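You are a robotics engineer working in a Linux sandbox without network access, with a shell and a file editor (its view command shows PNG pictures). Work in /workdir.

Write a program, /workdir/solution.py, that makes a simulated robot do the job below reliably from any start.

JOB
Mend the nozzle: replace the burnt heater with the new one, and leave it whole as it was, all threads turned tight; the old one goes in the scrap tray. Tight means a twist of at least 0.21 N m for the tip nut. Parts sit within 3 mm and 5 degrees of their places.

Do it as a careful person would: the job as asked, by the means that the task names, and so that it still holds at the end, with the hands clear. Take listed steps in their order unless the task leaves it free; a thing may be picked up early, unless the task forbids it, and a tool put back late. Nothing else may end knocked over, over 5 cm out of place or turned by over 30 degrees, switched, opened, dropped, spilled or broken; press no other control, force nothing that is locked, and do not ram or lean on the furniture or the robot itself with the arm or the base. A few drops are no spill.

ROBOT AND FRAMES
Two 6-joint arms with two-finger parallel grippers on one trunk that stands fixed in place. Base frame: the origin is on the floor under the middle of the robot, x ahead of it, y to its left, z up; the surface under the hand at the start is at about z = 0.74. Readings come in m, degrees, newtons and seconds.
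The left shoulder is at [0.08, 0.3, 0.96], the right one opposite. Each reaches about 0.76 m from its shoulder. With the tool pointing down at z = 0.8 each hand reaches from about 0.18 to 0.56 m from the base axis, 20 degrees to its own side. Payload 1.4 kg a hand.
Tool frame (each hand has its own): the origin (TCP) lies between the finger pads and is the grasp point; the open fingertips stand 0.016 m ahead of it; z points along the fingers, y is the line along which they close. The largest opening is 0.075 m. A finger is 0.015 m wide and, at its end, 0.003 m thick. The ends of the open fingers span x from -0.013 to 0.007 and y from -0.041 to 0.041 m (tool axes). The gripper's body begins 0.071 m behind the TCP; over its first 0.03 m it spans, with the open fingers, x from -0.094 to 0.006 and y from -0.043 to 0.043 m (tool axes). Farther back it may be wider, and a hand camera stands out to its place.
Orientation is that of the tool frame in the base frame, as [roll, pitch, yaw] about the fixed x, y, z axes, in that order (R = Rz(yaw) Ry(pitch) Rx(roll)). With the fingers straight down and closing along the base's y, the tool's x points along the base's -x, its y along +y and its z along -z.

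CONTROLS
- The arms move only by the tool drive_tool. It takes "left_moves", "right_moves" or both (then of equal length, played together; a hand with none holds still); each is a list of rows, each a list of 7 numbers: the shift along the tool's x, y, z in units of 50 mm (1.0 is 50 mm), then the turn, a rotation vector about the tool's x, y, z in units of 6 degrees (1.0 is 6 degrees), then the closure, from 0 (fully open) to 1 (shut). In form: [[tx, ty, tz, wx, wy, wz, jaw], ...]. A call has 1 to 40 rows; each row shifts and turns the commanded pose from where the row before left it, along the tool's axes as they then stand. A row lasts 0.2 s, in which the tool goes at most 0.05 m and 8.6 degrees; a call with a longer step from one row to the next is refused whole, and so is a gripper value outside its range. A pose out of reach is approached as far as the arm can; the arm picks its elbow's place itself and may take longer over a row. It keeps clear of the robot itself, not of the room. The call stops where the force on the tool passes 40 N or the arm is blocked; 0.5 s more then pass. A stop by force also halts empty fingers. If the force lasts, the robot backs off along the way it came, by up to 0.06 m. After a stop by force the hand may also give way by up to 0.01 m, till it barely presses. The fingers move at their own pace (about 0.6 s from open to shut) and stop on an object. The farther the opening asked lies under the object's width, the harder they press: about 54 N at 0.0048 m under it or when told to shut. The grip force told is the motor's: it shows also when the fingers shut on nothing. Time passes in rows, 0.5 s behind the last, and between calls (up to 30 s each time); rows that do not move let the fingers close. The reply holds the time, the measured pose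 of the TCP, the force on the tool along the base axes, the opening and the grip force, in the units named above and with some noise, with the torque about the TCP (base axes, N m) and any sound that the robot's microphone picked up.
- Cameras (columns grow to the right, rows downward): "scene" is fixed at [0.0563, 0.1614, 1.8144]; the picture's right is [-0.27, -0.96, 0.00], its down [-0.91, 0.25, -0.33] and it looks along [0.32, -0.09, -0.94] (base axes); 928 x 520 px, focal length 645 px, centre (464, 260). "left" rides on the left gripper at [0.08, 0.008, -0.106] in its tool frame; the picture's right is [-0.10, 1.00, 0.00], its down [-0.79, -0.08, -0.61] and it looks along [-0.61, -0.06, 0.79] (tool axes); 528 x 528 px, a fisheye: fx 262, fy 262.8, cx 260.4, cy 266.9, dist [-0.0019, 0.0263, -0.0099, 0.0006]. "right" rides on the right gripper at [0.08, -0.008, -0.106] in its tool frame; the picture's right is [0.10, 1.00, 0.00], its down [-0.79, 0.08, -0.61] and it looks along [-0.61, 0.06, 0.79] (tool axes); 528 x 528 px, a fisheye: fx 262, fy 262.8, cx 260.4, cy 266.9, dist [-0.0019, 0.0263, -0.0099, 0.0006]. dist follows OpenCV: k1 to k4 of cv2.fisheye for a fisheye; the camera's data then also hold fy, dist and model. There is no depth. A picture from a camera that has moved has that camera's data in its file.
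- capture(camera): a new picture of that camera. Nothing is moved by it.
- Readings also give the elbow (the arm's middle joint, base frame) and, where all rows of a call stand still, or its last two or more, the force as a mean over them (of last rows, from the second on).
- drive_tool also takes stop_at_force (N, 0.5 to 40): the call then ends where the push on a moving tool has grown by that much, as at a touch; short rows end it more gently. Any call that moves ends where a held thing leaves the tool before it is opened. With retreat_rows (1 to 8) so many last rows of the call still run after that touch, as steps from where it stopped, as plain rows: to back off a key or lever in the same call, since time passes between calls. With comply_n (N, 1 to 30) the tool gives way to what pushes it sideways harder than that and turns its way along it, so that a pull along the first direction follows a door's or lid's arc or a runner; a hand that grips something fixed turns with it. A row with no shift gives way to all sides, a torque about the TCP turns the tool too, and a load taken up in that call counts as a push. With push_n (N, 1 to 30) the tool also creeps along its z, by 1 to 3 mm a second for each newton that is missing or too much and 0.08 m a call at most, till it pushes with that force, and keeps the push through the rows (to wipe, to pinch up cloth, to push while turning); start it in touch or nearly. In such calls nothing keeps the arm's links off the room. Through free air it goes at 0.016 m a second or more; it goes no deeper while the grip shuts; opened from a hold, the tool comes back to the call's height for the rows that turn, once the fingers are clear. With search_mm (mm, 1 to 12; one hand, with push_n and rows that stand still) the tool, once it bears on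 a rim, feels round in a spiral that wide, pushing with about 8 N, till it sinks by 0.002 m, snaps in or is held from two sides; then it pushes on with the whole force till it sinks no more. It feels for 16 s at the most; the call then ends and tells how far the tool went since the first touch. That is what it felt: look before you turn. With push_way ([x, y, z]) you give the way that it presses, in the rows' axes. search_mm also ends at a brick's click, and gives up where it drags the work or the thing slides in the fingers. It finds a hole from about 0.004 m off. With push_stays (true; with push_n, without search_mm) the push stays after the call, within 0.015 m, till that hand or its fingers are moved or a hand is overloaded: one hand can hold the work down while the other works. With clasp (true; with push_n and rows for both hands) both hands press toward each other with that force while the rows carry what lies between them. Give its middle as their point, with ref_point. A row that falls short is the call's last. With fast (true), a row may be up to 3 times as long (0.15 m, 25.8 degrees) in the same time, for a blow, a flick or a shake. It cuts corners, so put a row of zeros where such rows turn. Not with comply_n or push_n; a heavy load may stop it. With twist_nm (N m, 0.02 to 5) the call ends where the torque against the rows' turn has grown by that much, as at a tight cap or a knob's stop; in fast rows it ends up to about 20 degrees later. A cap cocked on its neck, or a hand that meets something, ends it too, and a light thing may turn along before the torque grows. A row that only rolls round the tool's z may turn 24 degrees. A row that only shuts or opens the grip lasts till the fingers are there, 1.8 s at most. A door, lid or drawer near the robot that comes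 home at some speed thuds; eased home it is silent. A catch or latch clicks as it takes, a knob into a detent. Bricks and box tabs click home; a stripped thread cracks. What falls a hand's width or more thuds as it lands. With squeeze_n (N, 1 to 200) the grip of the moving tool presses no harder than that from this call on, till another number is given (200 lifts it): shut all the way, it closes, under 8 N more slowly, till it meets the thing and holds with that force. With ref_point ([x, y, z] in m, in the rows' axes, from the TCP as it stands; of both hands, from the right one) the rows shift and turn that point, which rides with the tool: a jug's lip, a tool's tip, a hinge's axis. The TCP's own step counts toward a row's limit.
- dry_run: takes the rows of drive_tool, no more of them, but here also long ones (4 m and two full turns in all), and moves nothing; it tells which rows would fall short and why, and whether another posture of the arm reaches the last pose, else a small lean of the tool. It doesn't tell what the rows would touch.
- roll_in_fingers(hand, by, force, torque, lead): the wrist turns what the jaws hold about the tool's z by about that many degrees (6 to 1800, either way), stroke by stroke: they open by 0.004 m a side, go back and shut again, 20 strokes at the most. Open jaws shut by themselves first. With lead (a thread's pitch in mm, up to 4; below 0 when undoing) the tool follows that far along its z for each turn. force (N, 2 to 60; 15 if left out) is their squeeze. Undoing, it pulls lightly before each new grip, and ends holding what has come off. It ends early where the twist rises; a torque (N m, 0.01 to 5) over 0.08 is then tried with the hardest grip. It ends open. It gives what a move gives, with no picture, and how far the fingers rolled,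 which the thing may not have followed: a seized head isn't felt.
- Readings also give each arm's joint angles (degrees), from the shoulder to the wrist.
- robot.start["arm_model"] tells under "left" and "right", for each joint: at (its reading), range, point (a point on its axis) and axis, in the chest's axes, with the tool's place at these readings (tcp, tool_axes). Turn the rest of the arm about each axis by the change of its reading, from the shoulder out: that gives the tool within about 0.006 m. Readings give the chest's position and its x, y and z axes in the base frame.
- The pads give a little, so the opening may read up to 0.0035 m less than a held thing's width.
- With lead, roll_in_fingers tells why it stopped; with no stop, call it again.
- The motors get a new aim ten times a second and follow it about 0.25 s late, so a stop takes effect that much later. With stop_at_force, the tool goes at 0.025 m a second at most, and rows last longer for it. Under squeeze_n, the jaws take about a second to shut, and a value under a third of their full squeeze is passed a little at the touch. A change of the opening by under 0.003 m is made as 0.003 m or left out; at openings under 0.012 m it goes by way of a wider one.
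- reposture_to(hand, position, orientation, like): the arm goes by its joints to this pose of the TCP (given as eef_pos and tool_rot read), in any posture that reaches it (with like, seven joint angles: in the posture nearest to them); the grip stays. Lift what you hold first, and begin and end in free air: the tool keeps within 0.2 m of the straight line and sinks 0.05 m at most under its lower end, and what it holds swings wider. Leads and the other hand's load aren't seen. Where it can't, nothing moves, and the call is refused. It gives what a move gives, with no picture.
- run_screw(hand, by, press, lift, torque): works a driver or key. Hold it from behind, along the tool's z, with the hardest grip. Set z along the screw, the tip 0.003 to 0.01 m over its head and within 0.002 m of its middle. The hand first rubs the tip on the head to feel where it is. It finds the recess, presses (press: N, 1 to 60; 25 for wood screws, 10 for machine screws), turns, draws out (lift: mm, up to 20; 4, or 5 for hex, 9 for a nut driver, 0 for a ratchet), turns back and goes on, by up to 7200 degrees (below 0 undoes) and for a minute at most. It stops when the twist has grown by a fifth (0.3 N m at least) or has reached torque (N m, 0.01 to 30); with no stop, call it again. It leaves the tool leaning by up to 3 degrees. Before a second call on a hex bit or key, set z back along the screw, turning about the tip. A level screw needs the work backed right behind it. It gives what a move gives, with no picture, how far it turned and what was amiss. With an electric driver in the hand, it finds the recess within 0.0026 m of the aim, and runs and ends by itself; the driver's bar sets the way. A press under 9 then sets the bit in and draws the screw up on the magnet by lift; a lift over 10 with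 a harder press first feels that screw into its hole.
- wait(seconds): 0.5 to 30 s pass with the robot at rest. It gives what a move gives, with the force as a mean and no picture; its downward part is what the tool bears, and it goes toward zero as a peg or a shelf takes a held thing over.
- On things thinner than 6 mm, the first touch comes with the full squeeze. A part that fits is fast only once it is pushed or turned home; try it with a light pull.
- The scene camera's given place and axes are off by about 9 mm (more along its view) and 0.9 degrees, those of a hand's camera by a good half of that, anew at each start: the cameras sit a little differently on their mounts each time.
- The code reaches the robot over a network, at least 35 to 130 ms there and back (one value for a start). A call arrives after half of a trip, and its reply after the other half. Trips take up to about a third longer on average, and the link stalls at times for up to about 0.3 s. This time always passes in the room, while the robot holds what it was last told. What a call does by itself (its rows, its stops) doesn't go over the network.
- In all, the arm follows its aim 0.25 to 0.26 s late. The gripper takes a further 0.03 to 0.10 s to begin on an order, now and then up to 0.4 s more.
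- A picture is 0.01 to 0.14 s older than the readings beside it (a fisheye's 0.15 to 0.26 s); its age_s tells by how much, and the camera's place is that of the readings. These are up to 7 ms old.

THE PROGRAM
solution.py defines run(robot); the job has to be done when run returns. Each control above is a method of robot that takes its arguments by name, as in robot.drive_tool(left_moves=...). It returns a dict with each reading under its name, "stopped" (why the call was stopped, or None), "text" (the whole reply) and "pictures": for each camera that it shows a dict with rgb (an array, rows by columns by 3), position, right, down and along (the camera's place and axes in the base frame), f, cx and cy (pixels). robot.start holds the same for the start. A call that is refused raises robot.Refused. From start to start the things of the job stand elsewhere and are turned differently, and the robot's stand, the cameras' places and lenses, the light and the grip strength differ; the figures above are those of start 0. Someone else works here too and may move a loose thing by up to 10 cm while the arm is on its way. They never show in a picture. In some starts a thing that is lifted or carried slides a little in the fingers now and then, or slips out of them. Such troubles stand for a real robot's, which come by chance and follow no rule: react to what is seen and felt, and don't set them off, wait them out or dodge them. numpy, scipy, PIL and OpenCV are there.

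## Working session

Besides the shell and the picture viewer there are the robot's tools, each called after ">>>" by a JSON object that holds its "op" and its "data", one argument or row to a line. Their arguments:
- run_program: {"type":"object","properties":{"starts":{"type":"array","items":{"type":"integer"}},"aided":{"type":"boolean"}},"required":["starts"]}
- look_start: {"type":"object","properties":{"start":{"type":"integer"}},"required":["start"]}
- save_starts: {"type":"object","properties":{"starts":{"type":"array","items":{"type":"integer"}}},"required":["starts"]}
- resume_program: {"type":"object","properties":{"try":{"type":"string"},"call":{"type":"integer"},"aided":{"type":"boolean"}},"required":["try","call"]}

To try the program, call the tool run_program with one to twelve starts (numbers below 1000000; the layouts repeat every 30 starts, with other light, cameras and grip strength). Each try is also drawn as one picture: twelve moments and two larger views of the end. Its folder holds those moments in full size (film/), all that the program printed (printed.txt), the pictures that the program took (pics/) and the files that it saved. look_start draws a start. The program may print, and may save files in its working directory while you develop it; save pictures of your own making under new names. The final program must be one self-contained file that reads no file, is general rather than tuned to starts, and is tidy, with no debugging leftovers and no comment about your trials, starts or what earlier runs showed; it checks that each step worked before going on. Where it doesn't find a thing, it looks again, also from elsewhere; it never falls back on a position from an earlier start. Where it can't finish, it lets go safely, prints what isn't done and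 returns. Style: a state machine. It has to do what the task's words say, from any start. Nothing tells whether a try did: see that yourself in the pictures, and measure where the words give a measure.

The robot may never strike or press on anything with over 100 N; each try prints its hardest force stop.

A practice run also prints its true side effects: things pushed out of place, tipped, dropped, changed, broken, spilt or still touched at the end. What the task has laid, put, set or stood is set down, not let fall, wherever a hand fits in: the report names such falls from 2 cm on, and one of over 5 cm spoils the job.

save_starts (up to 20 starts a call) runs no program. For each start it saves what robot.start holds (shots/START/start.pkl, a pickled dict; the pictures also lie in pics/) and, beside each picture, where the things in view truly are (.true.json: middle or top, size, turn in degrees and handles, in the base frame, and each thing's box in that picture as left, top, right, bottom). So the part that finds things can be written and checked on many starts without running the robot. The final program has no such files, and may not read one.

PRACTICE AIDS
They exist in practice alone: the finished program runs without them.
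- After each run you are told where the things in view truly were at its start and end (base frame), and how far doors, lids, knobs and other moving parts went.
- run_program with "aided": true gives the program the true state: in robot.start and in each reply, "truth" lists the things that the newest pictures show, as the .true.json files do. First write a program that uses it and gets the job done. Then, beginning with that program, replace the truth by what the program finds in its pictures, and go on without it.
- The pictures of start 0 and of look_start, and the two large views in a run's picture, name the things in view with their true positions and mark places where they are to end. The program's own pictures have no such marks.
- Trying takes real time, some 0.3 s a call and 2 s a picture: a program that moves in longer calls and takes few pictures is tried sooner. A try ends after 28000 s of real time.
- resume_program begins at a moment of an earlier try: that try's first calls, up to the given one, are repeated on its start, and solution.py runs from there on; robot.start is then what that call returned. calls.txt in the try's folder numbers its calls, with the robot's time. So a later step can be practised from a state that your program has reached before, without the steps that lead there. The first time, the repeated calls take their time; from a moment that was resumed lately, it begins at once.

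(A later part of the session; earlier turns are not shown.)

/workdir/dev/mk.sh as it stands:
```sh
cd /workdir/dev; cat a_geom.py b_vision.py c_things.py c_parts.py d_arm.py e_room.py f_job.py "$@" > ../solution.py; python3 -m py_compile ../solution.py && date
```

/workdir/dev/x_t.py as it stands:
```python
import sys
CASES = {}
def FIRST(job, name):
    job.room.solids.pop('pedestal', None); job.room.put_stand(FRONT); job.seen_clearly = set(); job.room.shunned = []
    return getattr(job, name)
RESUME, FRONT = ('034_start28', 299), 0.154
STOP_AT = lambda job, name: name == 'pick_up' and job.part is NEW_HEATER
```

```bash
cd /workdir/dev && cat d_arm.py e_room.py
```

```text
# ---------------------------------------------------------------------------
# One arm: friction-compensated moves of the real hand
# ---------------------------------------------------------------------------
FULL_GAP = 0.075
ROW_UNITS = np.repeat([0.05, 6.0], 3)  # rows are taken to a hundredth of these


class Trouble(Exception):
    """A step didn't work; the text says what was seen or felt."""


def hand_at(point, heading, tilt):
    """The tool pose that has the middle of the pads at a point."""
    axes = hand_axes(heading, tilt)
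    return pose(np.asarray(point) - axes @ GRIP_POINT, axes)


def balls(points, radius=0.0):
    return np.c_[points, np.full(len(points), radius)]


def hand_balls(gap):
    """Centres and radii of balls that outline the hand, in the tool's frame."""
    finger = []
    for z in np.linspace(15, -58, 8):
        back, thickness = (np.interp(z, [-58, -36, -13, 15], sizes) for sizes in ([-94, -48, -29, -6], [26, 17, 8, 3]))
        finger += [[x, y, z] for x in np.linspace(back, 8, 2 + int(-back // 20)) for y in (0, thickness)]
    palm = [[x, y, -60] for x in range(-90, 11, 20) for y in range(-50, 51, 20)]
    return np.vstack([balls(on_finger(np.array(finger) * MM, side, gap)) for side in (1, -1)]
                     + [balls(np.array(palm) * MM, 2 * MM),
                        balls(np.array([[-44, 0, z] for z in range(-115, -260, -35)]) * MM, 50 * MM),
                        balls(np.array([[x, 0, -120] for x in (15, 35, 55)]) * MM, 15 * MM),
                        balls(np.array([[85, 0, -112]]) * MM, 30 * MM)])


def open_gap(width):
    return min(FULL_GAP, width + 0.024)


def grasp(part, where, heading, tilt, askew=False):
    """The tool pose that takes a part as it rests, at about a heading.

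    A lying part is taken along its axis with the wrist leaning to its top, or else askew at its middle.
    """
    axis, middle, upward = where[:3, 2], part.middle(where), part.grip - part.height / 2
    if not lies(where):
        flats = wrapped(bearing(where[:3, 0]) - heading, 60) if part.corners == 6 else 0.0
        return hand_at(middle + upward * UP, heading + flats, tilt)
    point = middle + max(0.0, 14 * MM - part.width / 2) * UP
    if askew:
        return hand_at(point, heading, tilt)
    heading += wrapped(bearing(axis) - heading, 180)
    if part.reversible and axis @ (UP - 0.2 * direction(heading)) < 0:
        axis = -axis
    point += min(upward, part.height / 4) * axis * (axis[2] > -0.2)
    return hand_at(point, heading, tilt if axis @ direction(heading) < 0 else -tilt)


class Hold:
    """A part that is square between the jaws.

    inhand is its pose in the tool's frame, widths the least and most gap that it can make,
    lean the angle by which the hand stays short of setting it upright, shown the share of it that was last seen.
    """

    askew = False

    def __init__(self, part, where, tool):
        inhand = inverse(tool) @ where
        axis = unit(inhand[:3, 2] * [1, 0, 1])
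        axis = -axis if part.reversible and axis[2] > 0 else axis
        axes = np.array([np.cross([0, 1, 0], axis), [0, 1, 0], axis]).T
        self.inhand = pose(part.middle(inhand) * [1, 0, 1] - axis * part.height / 2, axes)
        self.widths = (part.width, 2 * part.radius)
        self.part, self.lean, self.shown = part, 0.0, 0.0

    @classmethod
    def planned(cls, part, tilt):
        return cls(part, pose(), hand_at(part.grip * UP, 0, tilt))

    @property
    def tilt(self):
        """The hand's tilt at which the part is upright."""
        return math.degrees(math.atan2(-self.inhand[0, 2], -self.inhand[2, 2]))

    @property
    def opening(self):
        return open_gap(self.widths[1] if self.askew else self.widths[0])

    def tool(self, foot, heading):
        """The tool pose that has the part's middle over foot, and its lowest point at that level."""
        axes = hand_axes(heading, self.tilt - self.lean)
        corners = apply(self.inhand, self.part.hull) @ axes.T
        return pose(foot - np.r_[corners[:, :2].mean(0), corners[:, 2].min()], axes)

    def balls(self):
        radius, height = self.part.radius / MM, self.part.height / MM
        return balls(apply(self.inhand, lathe(*[(radius, z) for z in np.linspace(0, height, 4)], corners=12)))


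class AskewHold(Hold):
    """A lying part that is gripped any way round; it can only be laid down again as it was taken."""

    askew = True
    tilt = 0.0

    def __init__(self, part, where, tool):
        super().__init__(part, where, tool)
        self.inhand = inverse(tool) @ where
        self.widths = (min(part.width, part.height), math.hypot(2 * part.radius, part.height))
        self.tilt = math.degrees(math.atan2(-tool[2, 0], -tool[2, 2]))


class Arm:
    FRICTION = np.array([0.23, 0.68, 0.42, 0.42, 0.48, 0.28])

    def __init__(self, robot, side):
        self.robot, self.side = robot, side
        self.chain = Chain(robot.start, side)
        self.calibration = Calibration(self.chain)
        self.base = self.chain.points[0]
        self.q = self.chain.rest.copy()
        self.play = 0.0
        self.heard = ""
        self.hold = None
        self.note(robot.start)
        self.command = self.read.copy()
        self.adrift = False
        self.jaw = 0.0
        picture = Picture(robot.start["pictures"][side])
        self.table_colour = picture.table_colour
        self.mount = fit_mount(picture, inverse(self.read) @ picture.pose, self.gap)[0]

    def note(self, reply):
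        """Take in the readings of a reply, and see that the held part is still there."""
        side = self.side
        rotation = Rotation.from_euler("xyz", reply[side + "_tool_rot"], degrees=True).as_matrix()
        self.read = pose(reply[side + "_eef_pos"], rotation)
        before = self.q
        self.q = self.chain.solve(self.read, np.array(reply[side + "_joint angles"])[JOINTS])[0]
        self.play = float(np.clip(self.play + (self.q[0] - before[0]) / abs(Calibration.PLAY), -1, 1))
        self.gap = reply[side + "_finger_gap"]
        self.torque = np.array(reply[side + "_torque"], float)
        self.heard += "".join(line for line in reply["text"].splitlines() if line.startswith("heard"))
        if reply.get("stopped"):
            self.command, self.adrift = self.read, True
        if self.hold and (self.gap < 0.76 * self.hold.widths[0] or "left the tool" in reply["text"]):
            name, self.hold = self.hold.part.name, None
            raise Trouble(f"the {name} has left the fingers")

    @property
    def pose(self):
        return self.calibration.forward(self.q, self.play)

    @property
    def heading(self):
        return heading_of(self.pose)

    @property
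    def load(self):
        """The held part's pose in the room."""
        return self.pose @ self.hold.inhand

    @property
    def level(self):
        """How high the held part's lowest point is above the table."""
        return apply(self.load, self.hold.part.hull)[:, 2].min() - TABLE_Z

    @property
    def lag(self):
        return self.chain.solve(self.command, self.q)[0] - self.q

    def heading_to(self, point):
        return bearing(point - self.base)

    def joints_for(self, goal, near=None, room=2.0):
        """Joint readings that put the real hand at the goal, or None if it is out of reach."""
        q, reached = self.calibration.solve(goal, self.q if near is None else near, self.play)
        return q if reached and self.chain.room(q) >= room else None

    def link_balls(self, q):
        """Balls that outline the forearm and the wrist's motor, in the tool's frame."""
        tool, axes, points = self.chain.frames(q)
        centres = np.vstack([np.linspace(points[2], points[3], 6)[2:], points[4] + 0.028 * axes[4]])
        return balls(apply(inverse(tool), centres), 0.045)

    def send(self, commands, rest=0, **options):
        """Play commanded tool poses, one row each (more where a step is long); False if a guard ends it."""
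        rows, aims = [], [self.command]
        scale = 3 if options.get("fast") else 1
        for goal in commands:
            step = difference(goal, aims[-1])
            count = math.ceil(max(length(step[:3]) / 0.045, length(step[3:]) / 8.2, 1e-6) / scale)
            for left in range(count, 0, -1):
                step = difference(goal, aims[-1]).reshape(2, 3) @ aims[-1][:3, :3] / left
                row = np.round(step.ravel() / ROW_UNITS, 2)
                rows.append([*row, self.jaw])
                aims.append(aims[-1] @ nudged(np.eye(4), row * ROW_UNITS))
        rows = np.array(rows + [[0.0] * 6 + [self.jaw]] * rest).tolist()
        for first in range(0, len(rows), 40):
            reply = self.robot.drive_tool(**{self.side + "_moves": rows[first:first + 40]}, **options)
            self.command = aims[min(first + 40, len(aims) - 1)]
            self.note(reply)
            if reply["stopped"] and "twist_nm" not in options:
                raise Trouble(f"the {self.side} hand was stopped: {reply['stopped']}")
            if reply["stopped"]:
                return False
        return True

    def line(self, goals, step, swing):
        """Joint readings along straight lines of the real hand through the goals."""
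        here, path = self.pose, [self.q]
        for goal in goals:
            way = difference(goal, here)
            count = max(1, math.ceil(length(way[:3]) / step), math.ceil(length(way[3:]) / swing))
            for k in range(1, count + 1):
                path.append(self.joints_for(nudged(here, way * k / count), path[-1], room=0.0))
                if path[-1] is None:
                    raise Trouble(f"the {self.side} hand can't reach {goal[:3, 3].round(3)}")
            here = goal
        return path[1:]

    def follow(self, path, rest=1, **options):
        """Follow joint readings, each joint led by what its friction takes."""
        commands, before = [], self.q
        for q in path:
            lead = self.FRICTION * np.clip((q - before) / 0.12, -1, 1)
            commands.append(self.chain.forward(self.chain.within_limits(q + lead)))
            before = q
        return self.send(commands, rest, **options)

    def move(self, *goals, step=0.02, swing=7.5, **options):
        return self.follow(self.line(goals, step, swing), **options)

    def settle(self, goal, within=1.1):
        """Close in on a pose to about so many mm; a joint that sticks is pushed harder each time."""
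        for allowed in within * np.linspace(1, 2.5, 12):
            q = self.joints_for(goal, room=0.0)
            if q is None or length(difference(goal, self.pose) * [1000, 1000, 800, 0.7, 0.7, 0.7]) < allowed:
                break
            way, lag = np.sign(q - self.q), self.lag
            lead = way * np.clip(way * lag, self.FRICTION, self.FRICTION + 0.6)
            idle = np.clip(lag, -self.FRICTION, self.FRICTION) / 2
            aim = q + np.where(np.abs(q - self.q) > 0.04, lead, idle)
            self.send([self.chain.forward(self.chain.within_limits(aim))], 1)

    def relax(self):
        """Take back whatever the hand presses with."""
        self.send([self.read])

    def set_gap(self, gap, **options):
        self.jaw = float(np.clip(1 - gap / FULL_GAP, 0, 1))
        self.send([], 1, **options)

    def realign(self):
        """In free air, give the arm its aim afresh: after a stop that aim is only roughly known."""
        angles = Rotation.from_matrix(self.command[:3, :3]).as_euler("xyz", degrees=True)
        self.adrift = False
        with contextlib.suppress(self.robot.Refused):
            self.note(self.robot.reposture_to(hand=self.side, position=self.command[:3, 3].tolist(),
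                                              orientation=angles.tolist(), like=np.insert(self.q, 2, 0).tolist()))

    def photo(self):
        self.note(self.robot.wait(seconds=0.5))
        picture = Picture(self.robot.capture(camera=self.side)["pictures"][self.side], self.table_colour)
        picture.pose = self.pose @ self.mount
        picture.covers = placed_solids(inverse(self.mount), hand_solids(self.gap))
        return picture


# ---------------------------------------------------------------------------
# The room: what is in the way, and ways round it
# ---------------------------------------------------------------------------
# A place for a part: its foot, how far above that the hand arrives, what it is to touch there and what it may brush.
Site = namedtuple("Site", "foot rise touched brushed", defaults=[()])
LOW_THINGS = TABLE_Z + 0.055


class Room:
    def __init__(self):
        self.solids = {}
        self.floors = {}
        self.shunned = []
        self.bare = np.zeros(FLOOR.shape[:2], np.uint8)
        self.put_stand(STAND_FRONTS[-1])

    def put(self, name, points):
        self.solids[name] = np.unique(ConvexHull(points).equations.round(6), axis=0)

    def put_stand(self, front):
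        self.put("stand", STAND + [front + 3 * MM, 0, 0])

    def put_fixture(self, where):
        self.floors["plate"] = (where, 0.045, 0.075, PLATE_TOP)
        for name, points in FIXTURE_HULLS.items():
            self.put(name, apply(where, points))

    def put_tray(self, where):
        self.floors["tray"] = (where, 0.061, 0.046, TRAY_FLOOR)
        for name, points in TRAY_WALLS.items():
            self.put(name, apply(where, points))

    def floor_under(self, points):
        """The points, set down on the table, the plate or the tray's floor."""
        heights = sum(over(where, x, y, points) * height for where, x, y, height in self.floors.values())
        return points * [1, 1, 0] + np.multiply.outer(TABLE_Z + heights, UP)

    def hides(self, part, point, eye):
        """Whether something else is at a point, or between it and the eye."""
        line = balls(np.linspace(point, eye, 40), 3 * MM)
        return self.clearances(pose(), line, (part, "plate", *TRAY_WALLS))[:-1].min() < 0

    def props_near(self, part, point):
        """Whether there is something that a part near a point could lean on."""
        return self.clearances(pose(point), balls([5 * MM * UP]), (part, "stand", "leaflet"))[:-1].min() < 0.045

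    def has_place_for(self, part, where):
        """Whether a part could rest in a pose: on the table, and not within the fixture's block or the leaflet."""
        point = part.middle(where)
        others = [name for name in self.solids if name not in ("block", "leaflet")]
        return (self.clearances(where, balls(part.hull), others)[:-1].min() > -5 * MM
                and (self.props_near(part, point) or self.bare[np.linalg.norm(FLOOR - point, axis=2) < 0.1].sum() > 100))

    def see(self, picture):
        shown, bare = bare_table(picture)
        shown &= np.linalg.norm(FLOOR - picture.pose[:3, 3], axis=2) < 0.45
        self.bare[shown] = cv2.medianBlur(np.uint8(bare | ~shown), 5)[shown]

    def clearances(self, tool, body, touched=()):
        """Distances from balls that ride on the tool to each solid and, last, to the level of low things."""
        centres, radii = apply(tool, body[:, :3]), body[:, 3]
        return np.array([((centres @ planes[:, :3].T + planes[:, 3]).max(1) - radii).min()
                         for name, planes in self.solids.items() if name not in touched]
                        + [(centres[:, 2] - radii).min() - LOW_THINGS])

    def is_bare(self, spot):
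        return self.bare[np.linalg.norm(FLOOR - spot, axis=2) < 0.028].all()

    def free_spots(self):
        """Points of the table with no other thing near them."""
        space = cv2.distanceTransform(self.bare, cv2.DIST_L2, 3) * CELL
        spots = FLOOR[::4, ::4][space[::4, ::4] > 0.035]
        return [spot for spot in spots if all(length(spot - place) > 0.05 for place in self.shunned)
                and self.clearances(pose(spot + 0.005 * UP), np.zeros((1, 4)))[:-1].min() > 0.058]

    def reaches(self, arm, tool, room=2.0):
        """Whether the arm can put its hand at a pose with its links clear of everything."""
        q = arm.joints_for(tool, room=room)
        return q is not None and self.clearances(tool, arm.link_balls(q)).min() > 0.01

    def heading_for(self, arm, gap, site, tool_at):
        """The heading for which tool_at gives the best pose to take or leave a part at a site, or None."""
        body, radial, ranked = hand_balls(gap), arm.heading_to(site.foot), []

        def clearance(tool, spared):
            return min(self.clearances(raised(tool, z), body, spared)[:-1].min() for z in np.linspace(0, site.rise, 4))

        for offset in range(-100, 101, 10):
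            tool = tool_at(radial + offset)
            offset = wrapped(heading_of(tool) - radial)
            lowest = (apply(tool, body[:, :3])[:, 2] - 1.5 * body[:, 3]).min() - TABLE_Z
            if lowest > -8 * MM and (clear := clearance(tool, site.touched + site.brushed)) > 6 * MM:
                clear = clearance(tool, site.touched) if site.brushed else clear
                ranked.append((abs(offset) * 0.15 * MM - min(clear, 22 * MM), radial + offset))
        for _, heading in sorted(ranked):
            if all(self.reaches(arm, raised(tool_at(heading), rise)) for rise in (site.rise, 0)):
                return heading
        return None

    def first_fit(self, arm, hold, sites):
        """The first of some sites that the arm can serve with a hold, and its heading there."""
        for site in sites:
            heading = self.heading_for(arm, hold.opening, site, partial(hold.tool, site.foot))
            if heading is not None:
                return site, heading
        return None

    @staticmethod
    def lifted(arm, q, tool, level):
        """Joint readings with the hand raised to a level, and drawn in as far as that needs."""
        if tool[2, 3] >= TABLE_Z + level:
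            return q
        inward = -direction(arm.heading_to(tool[:3, 3]))
        for pull in np.arange(0, 0.16, 0.025):
            found = arm.joints_for(shifted(tool, pull * inward + (TABLE_Z + level - tool[2, 3]) * UP), q)
            if found is not None:
                return found
        return q

    def travel(self, arm, goal):
        """Take the hand and its load to a pose in free air, by the lowest way that is clear."""
        end = arm.joints_for(goal, room=0.5)
        if end is None:
            raise Trouble(f"the {arm.side} hand can't reach {goal[:3, 3].round(3)}")
        hand = np.vstack([hand_balls(arm.gap)] + ([arm.hold.balls()] if arm.hold else []))

        def clearances_at(q):
            return self.clearances(arm.calibration.forward(q, 0), np.vstack([hand, arm.link_balls(q)]))

        needed = np.minimum(np.minimum(clearances_at(arm.q), clearances_at(end)) - 3 * MM, 0.018)
        levels = (0.0, 0.13, 0.17, 0.21, 0.245)
        ups = [self.lifted(arm, arm.q, arm.pose, level) for level in levels]
        downs = [self.lifted(arm, end, goal, level) for level in levels]
        best = (-math.inf, None)
        for up, down in sorted(itertools.product(range(len(levels)), repeat=2), key=sum):
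            path = []
            for first, last in itertools.pairwise([arm.q, ups[up], downs[down], end]):
                path += list(np.linspace(first, last, math.ceil(np.abs(last - first).max() / 3.0) + 1)[1:])
            spare = min(((clearances_at(q) - needed).min() for q in path), default=0)
            best = max(best, (spare, path), key=lambda item: item[0])
            if spare >= 0:
                break
        if best[0] < -0.012:
            raise Trouble(f"the {arm.side} hand has no clear way to {goal[:3, 3].round(3)}")
        arm.follow(best[1])
        if arm.adrift or np.abs(arm.lag).max() > 1.5:
            arm.realign()
```

```bash
cd /workdir/dev && cat x_dev.py; cat c_things.py c_parts.py
```

```text
# ---- development harness ----
import pickle, io, os, time, traceback
np.set_printoptions(precision=4, suppress=True, linewidth=200)
LOG, OUT, STATE = [], open('dev.txt', 'w'), dict(name='', clock=0.0, truth={}, calls=0)
PARTS = {p.name: p for p in (CAP, NUT, RING, TUBE, OLD_HEATER, NEW_HEATER)}
RESUME = None
STOP_AT = FIRST = None
def say(*a):
    print(f"[{STATE['calls']:4d} {STATE['clock']:6.1f}]", *a, file=OUT, flush=True)
_print = print
def print(*a, **k):
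    _print(*a, **k)
    if 'file' not in k: say('>>>', *a)
class Counted:
    def __init__(self, robot): self._r, self.start, self.Refused = robot, robot.start, robot.Refused
    def __getattr__(self, name):
        f = getattr(self._r, name)
        def g(*a, **k):
            r = f(*a, **k); STATE['calls'] += 1; STATE['clock'] = r.get('clock', STATE['clock']); STATE['reply'] = r
            if name == 'capture': STATE['truth'] = {t['name']: t for t in r.get('truth', [])}
            extra = [l for l in r['text'].split('\n') if l and not l.startswith(('left', 'right', 'chest', 'clock'))]
            if name != 'capture' and (extra or r['stopped']): say('   !!', r['stopped'], extra)
            return r
        return g
def angle_between(a, b): return math.degrees(math.acos(np.clip(unit(a) @ unit(b), -1, 1)))
def mm(v): return (np.asarray(v) * 1000).round(1)
def rel(job, p): return mm(np.asarray(p) - job.post) if job.fixture is not None else mm(p)
def true_of(job, name):
    t = STATE['truth'].get(name)
    if t is None: return None
    ny = round(job.post[1] / 0.05) * 0.05
    R = turn([0, 0, wrapped(bearing(job.fixture[:3, 0]), 180)])
    return R @ (np.array(t['centre']) - [0.48, STATE.get('ny', ny), 0.74]) + job.post, t['tilt']
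def wrap(cls, name, after):
    f = getattr(cls, name)
    def g(self, *a, **k):
        r = f(self, *a, **k); after(self, r, *a, **k); return r
    setattr(cls, name, g)
def after_look(job, pic):
    a = job.arm
    for n in ('shield tube', 'tip cap'):
        if 'ny' not in STATE and n in STATE['truth']: STATE['ny'] = round(STATE['truth'][n]['centre'][1] / .05) * .05
    LOG.append(dict(tag=STATE['name'], call=STATE['calls'], side=a.side, pic=pic.data, usual=a.table_colour, tool=a.pose, mount=a.mount, gap=a.gap, truth=STATE['truth'], N=job.fixture, ok=pic.sighted,
                    hold=a.hold and (a.hold.part.name, a.hold.inhand), loose={p.name: w for p, w in job.loose.items()}, stack=[p.name for p in job.stack]))
    s = f'  look#{len(LOG)-1} sighted={pic.sighted} trim={(a.calibration.trim*[1e3,1e3,1e3,1,1,1]).round(1)}'
    if a.hold:
        h = a.hold; t = true_of(job, h.part.name)
        s += f' held share={h.shown:.2f} foot_in_tool={mm(h.inhand[:3,3])} axis={h.inhand[:3,2].round(3)} lean={angle_between(a.load[:3,2],UP):.1f} foot={rel(job,a.load[:3,3])}'
        if t: s += f' err={mm(h.part.middle(a.load)-t[0])} truetilt={t[1]}'
    say(s)
def after_spot(job, r, pic, part, around, radius, fallen=False, **k):
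    t = true_of(job, part.name)
    say(f'  spot {part.name} r={radius} -> {r}', r and mm(job.loose[part][:3, 3]), f"axis={job.loose[part][:3,2].round(2)} err={mm(part.middle(job.loose[part]) - t[0])} truetilt={t[1]} scores={STATE['scores']}" if r and t else ('true', mm(t[0]), t[1], STATE['scores']) if t else '')
def after_send(a, r, commands, rest=0, **k):
    j = STATE['job']
    say(f"      {a.side[0]} n={len(commands)} {'foot' if a.hold else 'grip'}={rel(j, a.load[:3,3] if a.hold else apply(a.pose, GRIP_POINT))} hd={bearing(a.pose[:3,1])-90:.1f} lag={a.lag.round(1)} F={np.round(STATE['reply'][a.side+'_wrist_force'],0)} Mz={a.torque[2]} gap={a.gap*1000:.1f} {k or ''}")
def after_lay(job, r, part, where):
    t = true_of(job, part.name)
    if STATE['name'] == 'seek': say(f'  lay {part.name}', mm(part.middle(where)), f"axis={where[:3,2].round(2)}", t and f"err={mm(part.middle(where) - t[0])} truetilt={t[1]}", STATE['scores'])
wrap(Job, 'lay', after_lay); wrap(Job, 'look', after_look); wrap(Job, 'spot', after_spot); wrap(Arm, 'send', after_send)
wrap(Job, 'spot_tray', lambda j, r, p: say('  tray', r, r and mm(j.tray[:3, 3])))
_sp = search_part
def search_part(*a):
    r = _sp(*a); STATE['scores'] = [(round(float(s), 2), round(float(w[2, 2]))) for s, w in r[:4]]; return r
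DROPS = {}
_follow = Arm.follow
def follow(arm, path, *a, **k):
    key = (STATE['name'], arm.hold and arm.hold.part.name)
    if DROPS.get(key) and len(path) > 6:
        n = max(1, min(len(path) - 2, round(DROPS[key].pop(0) * len(path))))
        _follow(arm, path[:n]); name = arm.hold.part.name; arm.hold = None
        arm.jaw = 1 - (arm.gap + .008) / FULL_GAP; _follow(arm, path[n:n + 2]); arm.set_gap(0.0)
        raise Trouble(f'(test drop) the {name} has left the fingers')
    return _follow(arm, path, *a, **k)
Arm.follow = follow
_fop = find_on_post
def find_on_post(pic, part, post, *levels):
    sc, w = _fop(pic, part, post, *levels); t = STATE['truth'].get(part.name)
    say(f'  on_post {part.name} at {mm(w[:3,3]-post)} yaw={bearing(w[:3,0])%60:.1f} lean={angle_between(w[:3,2],UP):.1f} score={sc:.2f}', t and f"true z={(t['centre'][2]-.74-part.height/2)*1000:.1f} yaw={t['yaw']%60} tilt={t['tilt']}")
    return sc, w
class P(pickle.Pickler):
    def persistent_id(self, o):
        if isinstance(o, Counted): return ('robot',)
        if isinstance(o, Part): return ('part', o.name)
        if isinstance(o, type) and globals().get(o.__name__) is o and o.__module__ == Job.__module__: return ('class', o.__name__)
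class U(pickle.Unpickler):
    def persistent_load(self, i): return STATE['robot'] if i[0] == 'robot' else PARTS[i[1]] if i[0] == 'part' else globals()[i[1]]
class Halt(BaseException): pass
def staged(name):
    f = getattr(Job, name)
    def g(job):
        STATE['name'] = name
        with open(f"cp_{STATE['calls']}.pkl", 'wb') as o: P(o).dump((job, name, STATE.get('ny')))
        say(f"== {name} part={job.part and job.part.name} arm={job.arm.side} stack={len(job.stack)} cpu={time.process_time():.0f}")
        if STOP_AT and STOP_AT(job, name): raise Halt
        return f(job)
    setattr(Job, name, g)
for _n in 'survey seek seek_tray take_off draw_off unscrew pick_up park scrap put_on leave_on start_nut tighten press_cap inspect recover review wind_up'.split():
    if hasattr(Job, _n): staged(_n)
def run(robot):
    robot = STATE['robot'] = Counted(robot)
    try:
        if RESUME:
            job, name, ny = U(open(f'/workdir/runs/{RESUME[0]}/cp_{RESUME[1]}.pkl', 'rb')).load(); STATE['calls'] = RESUME[1]
            if ny is not None: STATE['ny'] = ny
        else:
            job, name = Job(robot), 'survey'
        STATE['job'] = job
        job.run(FIRST(job, name) if FIRST else getattr(job, name))
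    except Halt: pass
    except Exception: print(traceback.format_exc())
    finally:
        pickle.dump(LOG, open('log.pkl', 'wb'))
        _print('end', STATE['name'], 'clock', STATE['clock'], 'calls', STATE['calls'])
# ---------------------------------------------------------------------------
# The things of the job, and how they are found
# ---------------------------------------------------------------------------
# The fixture, in a frame on the post's axis at the table's level.
FIXTURE = ([(block(44.8, 75, 0, 9.9), GREEN)]
           + [(lathe((6.3, 10), (6.3, 16), corners=6, centre=(x, y)), DARK) for x in (-28, 28) for y in (-58.15, 58.15)]
           + [(block(35.7, 35.7, 10, 30.2), DARK), (lathe((24, 30), (24, 50)), None)])
FIXTURE_HULLS = {"plate": block(45, 75, 0, 16), "block": np.vstack([block(36, 36, 0, 31), circle(25, 51, 8)]),
                 "post": lathe((19, 50), (19, 131), (10, 151), corners=12)}
STACK = [(lathe((18.5, 50), (18.5, 118), (12, 150)), None)]
BARE_TIP = [(lathe((18.5, 50), (18.5, 131)), None), (lathe((6, 131), (6, 140), (0.4, 151)), COPPER)]
POST_PROFILE = [(11, 114), (9, 131), (6, 140), (0.4, 151)]
PLATE_TOP = 10 * MM
POST_TOP = 151 * MM

# The robot's stand is a slab that overhangs the table; how far its front edge comes forward varies.
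STAND = block(200, 600, 52, 124) + [-0.2, 0, TABLE_Z]
STAND_FRONTS = np.arange(0.12, 0.2, 0.001)
STAND_EDGES = (TABLE_Z + 0.057, TABLE_Z + 0.12)
TRAY = block(65, 50, 0, 28)
TRAY_WALLS = {"front wall": block(65, 2, 0, 28) - [0, 48 * MM, 0], "back wall": block(65, 2, 0, 28) + [0, 48 * MM, 0],
              "left wall": block(2, 50, 0, 28) - [63 * MM, 0, 0], "right wall": block(2, 50, 0, 28) + [63 * MM, 0, 0]}
TRAY_FLOOR = 4 * MM
LEAFLET = np.vstack([block(97, 210, 0, 1), block(1, 210, 264, 265)])


def post_above(level):
    """The piece of the post that stands out above a level, as a solid that hides things."""
    profile = [(radius, z) for radius, z in POST_PROFILE if z * MM > level]
    return [(lathe((profile[0][0], level / MM), *profile), None)] if profile else []


def on_floor(picture, mask, height=0.0):
    """A picture's mask as it falls on the table's grid."""
    return sample(mask * picture.open_view, picture.pixels(FLOOR + height * UP))


def find_pattern(cells, radius, weights, yaws):
    """The pose at which weights(x, y) best match marked cells of the table, and a score up to 1."""
    count = math.ceil(radius / CELL)
    reach = np.arange(-count, count + 1) * CELL
    around = np.stack(np.meshgrid(reach, reach), -1)
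    best = (None, 0.0)
    for yaw in yaws:
        pattern = np.float32(weights(*(around @ turn([0, 0, yaw])[:2, :2]).transpose(2, 0, 1)))
        score = cv2.filter2D(np.float32(cells), -1, pattern / (pattern > 0).sum(), borderType=cv2.BORDER_CONSTANT)
        cell = np.unravel_index(score.argmax(), score.shape)
        if score[cell] > best[1]:
            best = (pose(FLOOR[cell], turn([0, 0, yaw])), float(score[cell]))
    return best


def find_slab(cells, half_x, half_y, hollow=0.0):
    def weights(x, y):
        beyond = np.maximum(abs(x) - half_x, abs(y) - half_y)
        return ((beyond < 0) & (np.maximum(abs(x), abs(y)) >= hollow)) * 1.0 - ((beyond > 0) & (beyond < 0.02))

    return find_pattern(cells, math.hypot(half_x, half_y) + 0.025, weights, range(-90, 90, 4))


def find_plate(picture):
    _, warmth, green = picture.tones.transpose(2, 0, 1)
    return find_slab(on_floor(picture, (green > 0.25) & (warmth < 0.5), 0.01), 0.045, 0.075, hollow=0.036)


def find_tray(picture):
    """The tray's pose from its colour and its outline, and a score up to 1."""
    _, warmth, green = picture.tones.transpose(2, 0, 1)
    red = (green < -0.15) & (warmth > 0.6)
    guess, score = find_slab(on_floor(picture, red) * on_floor(picture, red, 0.028), 0.065, 0.05)
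    if score < 0.3:
        return None, 0.0

    def placing(step):
        return inverse(picture.pose) @ nudged(guess, step)

    def marks_at(where):
        return outline_marks(picture, [(apply(where, TRAY), RED)] + picture.covers)

    step, hits, share = fit_outline(picture, marks_at, placing, [0.01, 0.01, 0.002, 0, 0, 5], (8, 5, 3, 3))
    return nudged(guess, step), min(score, share, hits / 100)


def bare_table(picture):
    """The cells that a picture shows, and those of them that are bare table."""
    light, warmth, green = picture.tones.transpose(2, 0, 1)
    plain = (light > -0.6) & (light < 0.42) & (np.abs(warmth) < 0.14) & (np.abs(green) < 0.08)
    plain &= np.linalg.norm(picture.grain, axis=2) < 0.4
    return on_floor(picture, 1.0) > 0.9, on_floor(picture, plain) > 0.5


def find_leaflet(pictures):
    """The leaflet's foot, from the straight edge where the table gives way to paper."""
    def weights(x, y):
        depth = x + 0.089
        return np.sign(depth) * np.where(abs(y) < 0.21, 1, -1 * (depth > 0)) * (abs(depth) < 0.04) * (abs(y) < 0.24)

    paper = np.any([on_floor(picture, picture.tones[..., 0] > 0.35) > 0.5 for picture in pictures], 0)
    paper = cv2.morphologyEx(np.uint8(paper), cv2.MORPH_OPEN, np.ones((2, 2), np.uint8))
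    paper = cv2.morphologyEx(paper, cv2.MORPH_CLOSE, np.ones((9, 9), np.uint8))
    bare = np.any([bare_table(picture)[1] for picture in pictures], 0)
    return find_pattern(paper * ~bare, 0.28, weights, range(-44, 45, 2))


def find_stand(pictures):
    """How far forward the stand comes, from the two long edges of its front; the most that it can if they don't show."""
    lines = np.stack(np.meshgrid(STAND_FRONTS, np.arange(-0.35, 0.36, 0.01), STAND_EDGES, indexing="ij"), -1)
    lines = lines.reshape(len(STAND_FRONTS), -1, 3)
    edges, shown = 0.0, 40.0
    for picture in pictures:
        pixels = picture.pixels(lines)
        edges += picture.edge_strength(pixels, unit(picture.pixels(lines + [0, MM, 0]) - pixels) @ [[0, 1], [-1, 0]]).sum(1)
        shown += sample(picture.open_view, pixels).sum(1)
    return STAND_FRONTS[np.argmax(edges / shown) if np.max(edges / shown) > 0.3 else -1]


def fit_hand(picture, hand, mount, fixture, solids, reaches):
    """The hand's real pose from the fixture's outline, and on how many marks that rests."""
    def placing(step):
        return inverse(nudged(hand, step) @ mount) @ fixture

    def marks_at(where):
        return outline_marks(picture, placed_solids(where, FIXTURE + solids) + picture.covers)

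    step, hits, share = fit_outline(picture, marks_at, placing, [10 * MM] * 3 + [3] * 3, reaches)
    return nudged(hand, step), hits if share > 0.62 else 0


# The slants of its axis with which a part rests: as set down, after a fall, and propped against something.
UPRIGHT = (0,)
FALLEN = (0, 90, 180)
PROPPED = (22, 45, 68, 112, 135, 158)


class Part:
    """A part with a bore. Its frame lies on its axis, at its lower end (sizes in mm).

    seat is its level on the post, entry the level below which it fits closely, grip how high up it is held.
    tone is its lightness, warmth and greenness against the table's, edge the colour that falls off at its outline.
    """

    def __init__(self, name, profile, bores, seat, entry, grip, tone, leeway, corners=36, edge=ANY):
        self.name, self.corners, self.edge = name, corners, edge
        self.hull = lathe(*profile, corners=corners)
        self.bores = [circle(bores[0], 0), circle(bores[1], profile[-1][1])]
        self.radius = max(radius for radius, _ in profile) * MM
        self.width = 2 * self.radius * math.cos(math.pi / corners)
        self.height, self.seat, self.entry, self.grip = profile[-1][1] * MM, seat * MM, entry * MM, grip * MM
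        self.reversible = bores[0] == bores[1]
        self.tone, self.leeway = np.array(tone), np.array(leeway)

    def solids(self, where):
        """Its body, and the bore of the end that faces the camera."""
        level = inverse(where)[2, 3]
        bore = self.bores[:1] if level < 0 else self.bores[1:] if level > self.height else []
        return placed_solids(where, [(self.hull, self.edge)] + [(points, ANY) for points in bore])

    def middle(self, where):
        return apply(where, self.height / 2 * UP)

    def likeness(self, picture):
        return np.exp(-0.5 * (((picture.tones - self.tone) / self.leeway) ** 2).sum(2))

    def rests(self, slants):
        """Its poses on the table with its middle over the origin, for some slants of its axis."""
        poses = []
        for slant in slants:
            if slant > 90 and self.reversible:
                continue
            if slant % 180 == 0:
                yaws = range(0, 60, 15 if self.corners == 6 else 60)
            else:
                yaws = range(0, 180 if slant == 90 and self.reversible else 360, 15 if slant == 90 else 30)
            for yaw in yaws:
                where = pose(rotation=turn([0, 0, yaw]) @ turn([0, slant, 0]) @ turn([0, 0, 30]))
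                poses.append(shifted(where, -np.r_[self.middle(where)[:2], apply(where, self.hull)[:, 2].min()]))
        return poses


def stands(where):
    return where[2, 2] > 0.975


def lies(where):
    """Whether a part lies on its side or is propped against something."""
    return abs(where[2, 2]) < 0.975


def barrel(radius, height, chamfer):
    return [(radius - chamfer, 0), (radius, chamfer), (radius, height - chamfer), (radius - chamfer, height)]


CAP = Part("tip cap", [(10.6, 0), (11.35, 0.7), (11.35, 8.6), (9.6, 17)], (6.35, 6.25), seat=132, entry=149, grip=13,
           tone=(-0.5, 2.0, 0.2), leeway=(0.6, 0.5, 0.2), edge=COPPER)
NUT = Part("tip nut", barrel(16.7, 13, 0.4), (9.4, 9.4), seat=118, entry=132, grip=12.5,
           tone=(-1.2, 0.15, 0), leeway=(0.5, 0.2, 0.12), corners=6)
RING = Part("insulating ring", barrel(18.7, 10, 0.3), (11.4, 11.4), seat=108, entry=131, grip=12.5,
            tone=(0.6, 0.25, 0), leeway=(0.35, 0.2, 0.12))
TUBE = Part("shield tube", barrel(18.45, 50, 0.4), (16, 11.4), seat=58, entry=105, grip=35,
            tone=(-0.2, 0.05, 0), leeway=(0.9, 0.25, 0.15))
OLD_HEATER = Part("burnt heater", barrel(15, 55, 0.8), (11.3, 11.3), seat=50, entry=131, grip=41,
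                  tone=(-1.3, 0.5, 0), leeway=(0.5, 0.25, 0.12))
NEW_HEATER = Part("new heater", barrel(15, 55, 0.8), (11.3, 11.3), seat=50, entry=131, grip=41,
                  tone=(-0.6, 1.05, 0.2), leeway=(0.7, 0.35, 0.13), edge=COPPER)


def fit_part(picture, part, where, spread, reaches, axes=np.eye(3), covers=None):
    """Refine a part's pose; spread is how far it may be off along and about the given axes."""
    centre = pose(part.middle(where), axes)
    own = inverse(centre) @ where
    view = inverse(picture.pose) @ centre
    covers = picture.covers if covers is None else covers

    def placing(step):
        return view @ nudged(np.eye(4), step) @ own

    def marks_at(placed):
        return outline_marks(picture, part.solids(placed) + covers, spacing=2.0)

    step, hits, share = fit_outline(picture, marks_at, placing, spread, reaches)
    return picture.pose @ placing(step), share if hits > 20 else 0.0


def match_part(picture, part, likeness, where, shifts, covers=()):
    """How well outline and colour of a part match the picture, for each shift of a pose."""
    view = inverse(picture.pose)
    solids = part.solids(view @ where)
    points, normals, _ = outline_marks(picture, [*solids, *covers])
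    if len(points) < 20:
        return np.zeros(len(shifts))
    every = max(1, len(points) // 50)
    body = silhouette(solids[0][0])[0]
    body = 0.75 * body[::max(1, len(body) // 10)] + 0.25 * part.middle(view @ where)
    shifts = (shifts @ view[:3, :3].T)[:, None]
    outline = picture.edge_strength(picture.project(points[::every] + shifts), normals[::every]).mean(1)
    return outline * (0.3 + 0.7 * np.sqrt(sample(likeness, picture.project(body + shifts)).mean(1)))


def search_part(picture, part, around, radius, fallen, room):
    """Poses in which the part may rest near a point, with their scores, the best first."""
    likeness = part.likeness(picture)
    tile = np.arange(-0.024, 0.025, 0.002)
    tile = np.stack(np.meshgrid(tile, tile, [0]), -1).reshape(-1, 3)
    count = math.ceil(radius / 0.05 - 0.5)
    rests, propped = (part.rests(FALLEN), part.rests(PROPPED)) if fallen else (part.rests(UPRIGHT), [])
    found = []
    for step in itertools.product(range(-count, count + 1), repeat=2):
        centre = np.r_[around[:2] + 0.05 * np.array(step), TABLE_Z]
        shifts = room.floor_under(centre + tile) - centre
        pixels = picture.pixels(centre + shifts + part.height / 2 * UP)[None]
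        promise = sample(likeness, pixels) * sample(picture.open_view, pixels)
        if 0.05 * length(step) > radius + 0.025 or promise.max() < 0.3:
            continue
        for rest in rests + (propped if room.props_near(part, centre) else []):
            scores = match_part(picture, part, likeness, shifted(rest, centre), shifts)
            where = shifted(rest, centre + shifts[scores.argmax()])
            if scores.max() > 0.15 and not room.hides(part, part.middle(where), picture.pose[:3, 3]):
                found.append((scores.max(), where))
    found.sort(key=lambda item: -item[0])
    refined = []
    for _, where in found[:12 if fallen else 5]:
        spin = 8 if part.corners == 6 or lies(where) else 0
        slanted = 0.1 < abs(where[2, 2]) < 0.99
        spread = [4 * MM] * 3 + [8, 8, 8] if slanted else [4 * MM, 4 * MM, 2.5 * MM, 0.8, 0.8, spin]
        where, share = fit_part(picture, part, where, spread, (4, 3, 2, 2))
        score = share * match_part(picture, part, likeness, where, np.zeros((1, 3)))[0]
        refined.append((score * (0.8 if slanted else 1.0), where))
    return sorted(refined, key=lambda item: -item[0])


def find_on_post(picture, part, post, lowest, highest):
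    """The best score of the part on the post between two levels, and its pose there."""
    likeness, shifts = part.likeness(picture), np.outer(np.arange(0, 6, 0.5) * MM, UP)
    spread = [0.6 * MM, 0.6 * MM, 2 * MM, 1.5, 1.5, 8 if part.corners == 6 else 0]
    fits = []
    for level in np.arange(lowest, highest - 1 * MM, 5 * MM):
        covers = placed_solids(inverse(picture.pose) @ pose(post), post_above(level + part.height + 3 * MM))
        rests = [shifted(rest, post + level * UP) for rest in part.rests(UPRIGHT)]
        scores = np.array([match_part(picture, part, likeness, rest, shifts, covers) for rest in rests])
        rest, shift = np.unravel_index(scores.argmax(), scores.shape)
        where, share = fit_part(picture, part, shifted(rests[rest], shifts[shift]), spread, (3, 2, 2),
                                covers=covers + picture.covers)
        fits.append((share * match_part(picture, part, likeness, where, shifts[:1], covers)[0], where))
    return max(fits, key=lambda fit: fit[0])


def find_in_hand(picture, part, where, tool):
    """The pose of a held part that may have slid or swivelled between the pads, and the share that shows."""
    def refined(guess, slack):
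        spread = [slack * MM, 0.4 * MM, slack * MM, 0.6, 2 * slack, 0.6]
        return fit_part(picture, part, guess, spread, (4, 3, 2, 2), tool[:3, :3], covers=[])

    best = refined(where, 1.2)
    end_on = abs(unit(part.middle(where) - picture.pose[:3, 3]) @ where[:3, 2]) > 0.9
    if best[1] > 0.8 or end_on:
        return best
    fits, likeness = [(best[1] + 0.08, best)], part.likeness(picture)
    slides = np.array([[x, 0, z] for x in range(-12, 13) for z in np.arange(-12, 22, 1.5)]) * MM @ tool[:3, :3].T
    for swivel in range(-40, 41, 8):
        turned = tool @ pose(GRIP_POINT, turn([0, swivel, 0])) @ pose(-GRIP_POINT) @ inverse(tool) @ where
        fit = refined(shifted(turned, slides[match_part(picture, part, likeness, turned, slides).argmax()]), 2.5)
        fits.append((fit[1] - abs(swivel) / 500, fit))
    return max(fits, key=lambda item: item[0])[1]
```

```bash
cd /workdir/dev && ls /workdir/runs/034_start28/cp_* | sed 's/.*cp_//' | sort -n | tr '\n' ' '; echo; grep -n "==" /workdir/runs/034_start28/dev.txt | sed -n 18,40p; sed -i "s/299), 0.154/302), 0.154/" x_t.py && sh mk.sh x_dev.py x_t.py
```

```text
0.pkl 21.pkl 33.pkl 36.pkl 52.pkl 188.pkl 191.pkl 206.pkl 217.pkl 220.pkl 234.pkl 246.pkl 249.pkl 263.pkl 275.pkl 276.pkl 279.pkl 293.pkl 296.pkl 299.pkl 302.pkl 406.pkl 410.pkl 412.pkl 513.pkl 614.pkl 618.pkl 620.pkl 721.pkl 822.pkl 826.pkl 828.pkl 929.pkl 1030.pkl 1034.pkl 1036.pkl 1137.pkl 1238.pkl 1242.pkl 1244.pkl 1345.pkl 1446.pkl 1450.pkl 
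299:[ 293  440.9] == draw_off part=burnt heater arm=left stack=1 cpu=15
302:[ 296  446.1] == scrap part=burnt heater arm=left stack=0 cpu=15
303:[ 296  446.1] == park part=burnt heater arm=left stack=0 cpu=15
309:[ 299  453.4] == recover part=burnt heater arm=left stack=0 cpu=16
313:[ 302  456.5] == seek part=burnt heater arm=left stack=0 cpu=16
383:[ 406  698.6] == pick_up part=burnt heater arm=right stack=0 cpu=71
390:[ 410  709.2] == recover part=burnt heater arm=right stack=0 cpu=73
393:[ 412  712.0] == seek part=burnt heater arm=right stack=0 cpu=73
462:[ 513  947.4] == seek part=burnt heater arm=right stack=0 cpu=125
532:[ 614 1188.7] == pick_up part=burnt heater arm=right stack=0 cpu=179
539:[ 618 1199.6] == recover part=burnt heater arm=right stack=0 cpu=181
542:[ 620 1202.1] == seek part=burnt heater arm=right stack=0 cpu=181
611:[ 721 1440.5] == seek part=burnt heater arm=right stack=0 cpu=235
681:[ 822 1689.9] == pick_up part=burnt heater arm=right stack=0 cpu=297
688:[ 826 1701.0] == recover part=burnt heater arm=right stack=0 cpu=299
691:[ 828 1703.6] == seek part=burnt heater arm=right stack=0 cpu=299
760:[ 929 1941.3] == seek part=burnt heater arm=right stack=0 cpu=352
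830:[1030 2164.3] == pick_up part=burnt heater arm=right stack=0 cpu=387
837:[1034 2174.0] == recover part=burnt heater arm=right stack=0 cpu=389
840:[1036 2176.4] == seek part=burnt heater arm=right stack=0 cpu=389
909:[1137 2397.8] == seek part=burnt heater arm=right stack=0 cpu=426
979:[1238 2638.0] == pick_up part=burnt heater arm=right stack=0 cpu=479
986:[1242 2648.4] == recover part=burnt heater arm=right stack=0 cpu=481
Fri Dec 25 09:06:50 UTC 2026
```

>>> {"op": "resume_program", "data": {
  "try": "034_start28",
  "call": 302,
  "aided": true
}}

```text
start 28: the program ran to its end; ended at 557 s after 63 calls; force stops 0; side effects: none; picture: runs/035_start28/film.png
truly, at the start (base frame, m): new heater middle [0.426, 0.052, 0.768], turned 158.0 degrees; shield tube middle [0.48, 0.15, 0.823], turned -90.0 degrees; insulating ring middle [0.48, 0.15, 0.853], turned -90.0 degrees; tip nut middle [0.48, 0.15, 0.865], turned -90.0 degrees; tip cap middle [0.48, 0.15, 0.881], turned -90.0 degrees; burnt heater middle [0.48, 0.15, 0.817], turned -90.0 degrees; scrap top [0.565, -0.006, 0.744], turned 89.0 degrees; core middle [0.249, 0.13, 0.764], turned -78.0 degrees; scrap tray middle [0.565, -0.006, 0.754], turned 89.0 degrees; leaflet middle [0.787, 0.144, 0.873], turned -74.0 degrees
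truly, at the end (base frame, m): new heater middle [0.426, 0.052, 0.768], turned 158.0 degrees; shield tube middle [0.373, 0.186, 0.765], turned -92.0 degrees; insulating ring middle [0.486, 0.331, 0.745], turned -67.0 degrees; tip nut middle [0.357, 0.263, 0.746], turned -34.0 degrees; tip cap middle [0.42, 0.296, 0.748], turned -70.0 degrees; burnt heater middle [0.559, 0.015, 0.771], turned -134.0 degrees; scrap top [0.565, -0.006, 0.744], turned 89.0 degrees; scrap tray middle [0.565, -0.006, 0.754], turned 89.0 degrees; leaflet middle [0.787, 0.144, 0.873], turned -74.0 degrees; core middle [0.245, 0.139, 0.764], turned -74.0 degrees
end pick_up clock 557.2 calls 365
```

```bash
cd /workdir/dev && for r in 034_start2 034_start5 034_start6; do echo $r; grep "==\|>>>" /workdir/runs/$r/dev.txt | cut -c1-110 | awk -v r=$r '{print}' | grep -B4 -A3 -m1 "\[ *\(603\|409\|406\) " ; done; sed -i "s/('034_start28', 302), 0.154/('034_start2', 603), 0.155/; s/^STOP_AT.*/STOP_AT = lambda job, name: name == 'pick_up' and job.part is RING/" x_t.py && sh mk.sh x_dev.py x_t.py
```

```text
034_start2
[ 373  575.5] == scrap part=burnt heater arm=right stack=0 cpu=33
[ 376  580.4] == scrap part=burnt heater arm=right stack=0 cpu=34
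[ 391  597.0] == pick_up part=new heater arm=right stack=0 cpu=35
[ 392  601.0] == pick_up part=new heater arm=left stack=0 cpu=35
[ 406  620.3] == park part=new heater arm=left stack=0 cpu=37
[ 421  641.3] == pick_up part=new heater arm=left stack=0 cpu=38
[ 439  663.4] == put_on part=new heater arm=left stack=0 cpu=40
[ 442  668.9] >>> Trouble: (test drop) the new heater has left the fingers.
034_start5
[ 385  707.5] == pick_up part=new heater arm=left stack=0 cpu=120
[ 400  725.0] == put_on part=new heater arm=left stack=0 cpu=122
[ 403  731.2] >>> Trouble: (test drop) the new heater has left the fingers.
[ 403  731.2] == recover part=new heater arm=left stack=0 cpu=122
[ 406  734.2] == review part=new heater arm=left stack=0 cpu=122
[ 409  736.6] == seek part=new heater arm=left stack=0 cpu=122
[ 412  740.4] == pick_up part=new heater arm=left stack=0 cpu=123
[ 416  748.7] >>> Trouble: the new heater isn't where it was.
034_start6
[ 397  681.9] == draw_off part=burnt heater arm=left stack=1 cpu=59
[ 400  686.9] == scrap part=burnt heater arm=left stack=0 cpu=60
[ 403  694.6] >>> Trouble: (test drop) the burnt heater has left the fingers.
[ 403  694.6] == recover part=burnt heater arm=left stack=0 cpu=60
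[ 406  697.6] == seek part=burnt heater arm=left stack=0 cpu=60
[ 409  701.0] == pick_up part=burnt heater arm=left stack=0 cpu=63
[ 413  713.1] >>> Trouble: the burnt heater isn't where it was.
[ 413  713.1] == recover part=burnt heater arm=left stack=0 cpu=66
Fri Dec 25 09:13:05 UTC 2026
```

```bash
cd /workdir/dev && grep "==\|>>>" /workdir/runs/034_start2/dev.txt | cut -c1-110 | awk -F'[][ ]+' '$2>=540 && $2<=740' | head -24; ls /workdir/runs/034_start2/cp_603.pkl
```

```text
[ 576  853.7] == leave_on part=new heater arm=left stack=0 cpu=53
[ 581  858.2] == pick_up part=shield tube arm=left stack=1 cpu=54
[ 594  874.3] == put_on part=shield tube arm=left stack=1 cpu=55
[ 597  882.9] >>> Trouble: (test drop) the shield tube has left the fingers.
[ 597  882.9] == recover part=shield tube arm=left stack=1 cpu=55
[ 600  885.6] == review part=shield tube arm=left stack=1 cpu=55
[ 603  888.0] == seek part=shield tube arm=left stack=1 cpu=55
[ 710 1627.7] == pick_up part=shield tube arm=right stack=1 cpu=614
[ 711 1643.8] == pick_up part=shield tube arm=left stack=1 cpu=614
[ 715 1651.1] >>> Trouble: the shield tube isn't where it was.
[ 715 1651.1] == recover part=shield tube arm=left stack=1 cpu=617
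[ 717 1655.4] == seek part=shield tube arm=left stack=1 cpu=617
/workdir/runs/034_start2/cp_603.pkl
```

>>> {"op": "resume_program", "data": {
  "try": "034_start2",
  "call": 603,
  "aided": true
}}

```text
start 2: the program ran to its end; ended at 2696 s after 406 calls; force stops 0; side effects: hn shield was dropped, not set down; hn heater was dropped, not set down; hn burnt was dropped, not set down; picture: runs/036_start2/film.png
truly, at the start (base frame, m): new heater middle [0.557, -0.076, 0.768], turned -3.0 degrees; shield tube middle [0.48, 0.05, 0.823], turned -90.0 degrees; insulating ring middle [0.48, 0.05, 0.853], turned -90.0 degrees; tip nut middle [0.48, 0.05, 0.865], turned -90.0 degrees; tip cap middle [0.48, 0.05, 0.881], turned -90.0 degrees; burnt heater middle [0.48, 0.05, 0.817], turned -90.0 degrees; scrap top [0.5, -0.23, 0.744], turned -90.0 degrees; scrap tray middle [0.5, -0.23, 0.754], turned -90.0 degrees; core middle [0.249, 0.03, 0.764], turned -78.0 degrees; leaflet middle [0.697, 0.001, 0.873], turned -87.0 degrees
truly, at the end (base frame, m): new heater middle [0.48, 0.05, 0.818], turned -98.0 degrees; shield tube middle [0.48, 0.05, 0.823], turned -32.0 degrees; insulating ring middle [0.28, 0.042, 0.745], turned 171.0 degrees; tip nut middle [0.439, 0.19, 0.746], turned -45.0 degrees; burnt heater middle [0.498, -0.232, 0.771], turned 103.0 degrees; scrap top [0.5, -0.23, 0.744], turned -90.0 degrees; leaflet middle [0.697, 0.001, 0.873], turned -87.0 degrees; core middle [0.249, 0.03, 0.764], turned -78.0 degrees; scrap tray middle [0.5, -0.23, 0.754], turned -90.0 degrees
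Trouble: the jaws shut to 0 mm, not on the shield tube.
Trouble: the jaws shut to 0 mm, not on the shield tube.
Trouble: the jaws shut to 0 mm, not on the shield tube.
end pick_up clock 2695.6 calls 1009
```

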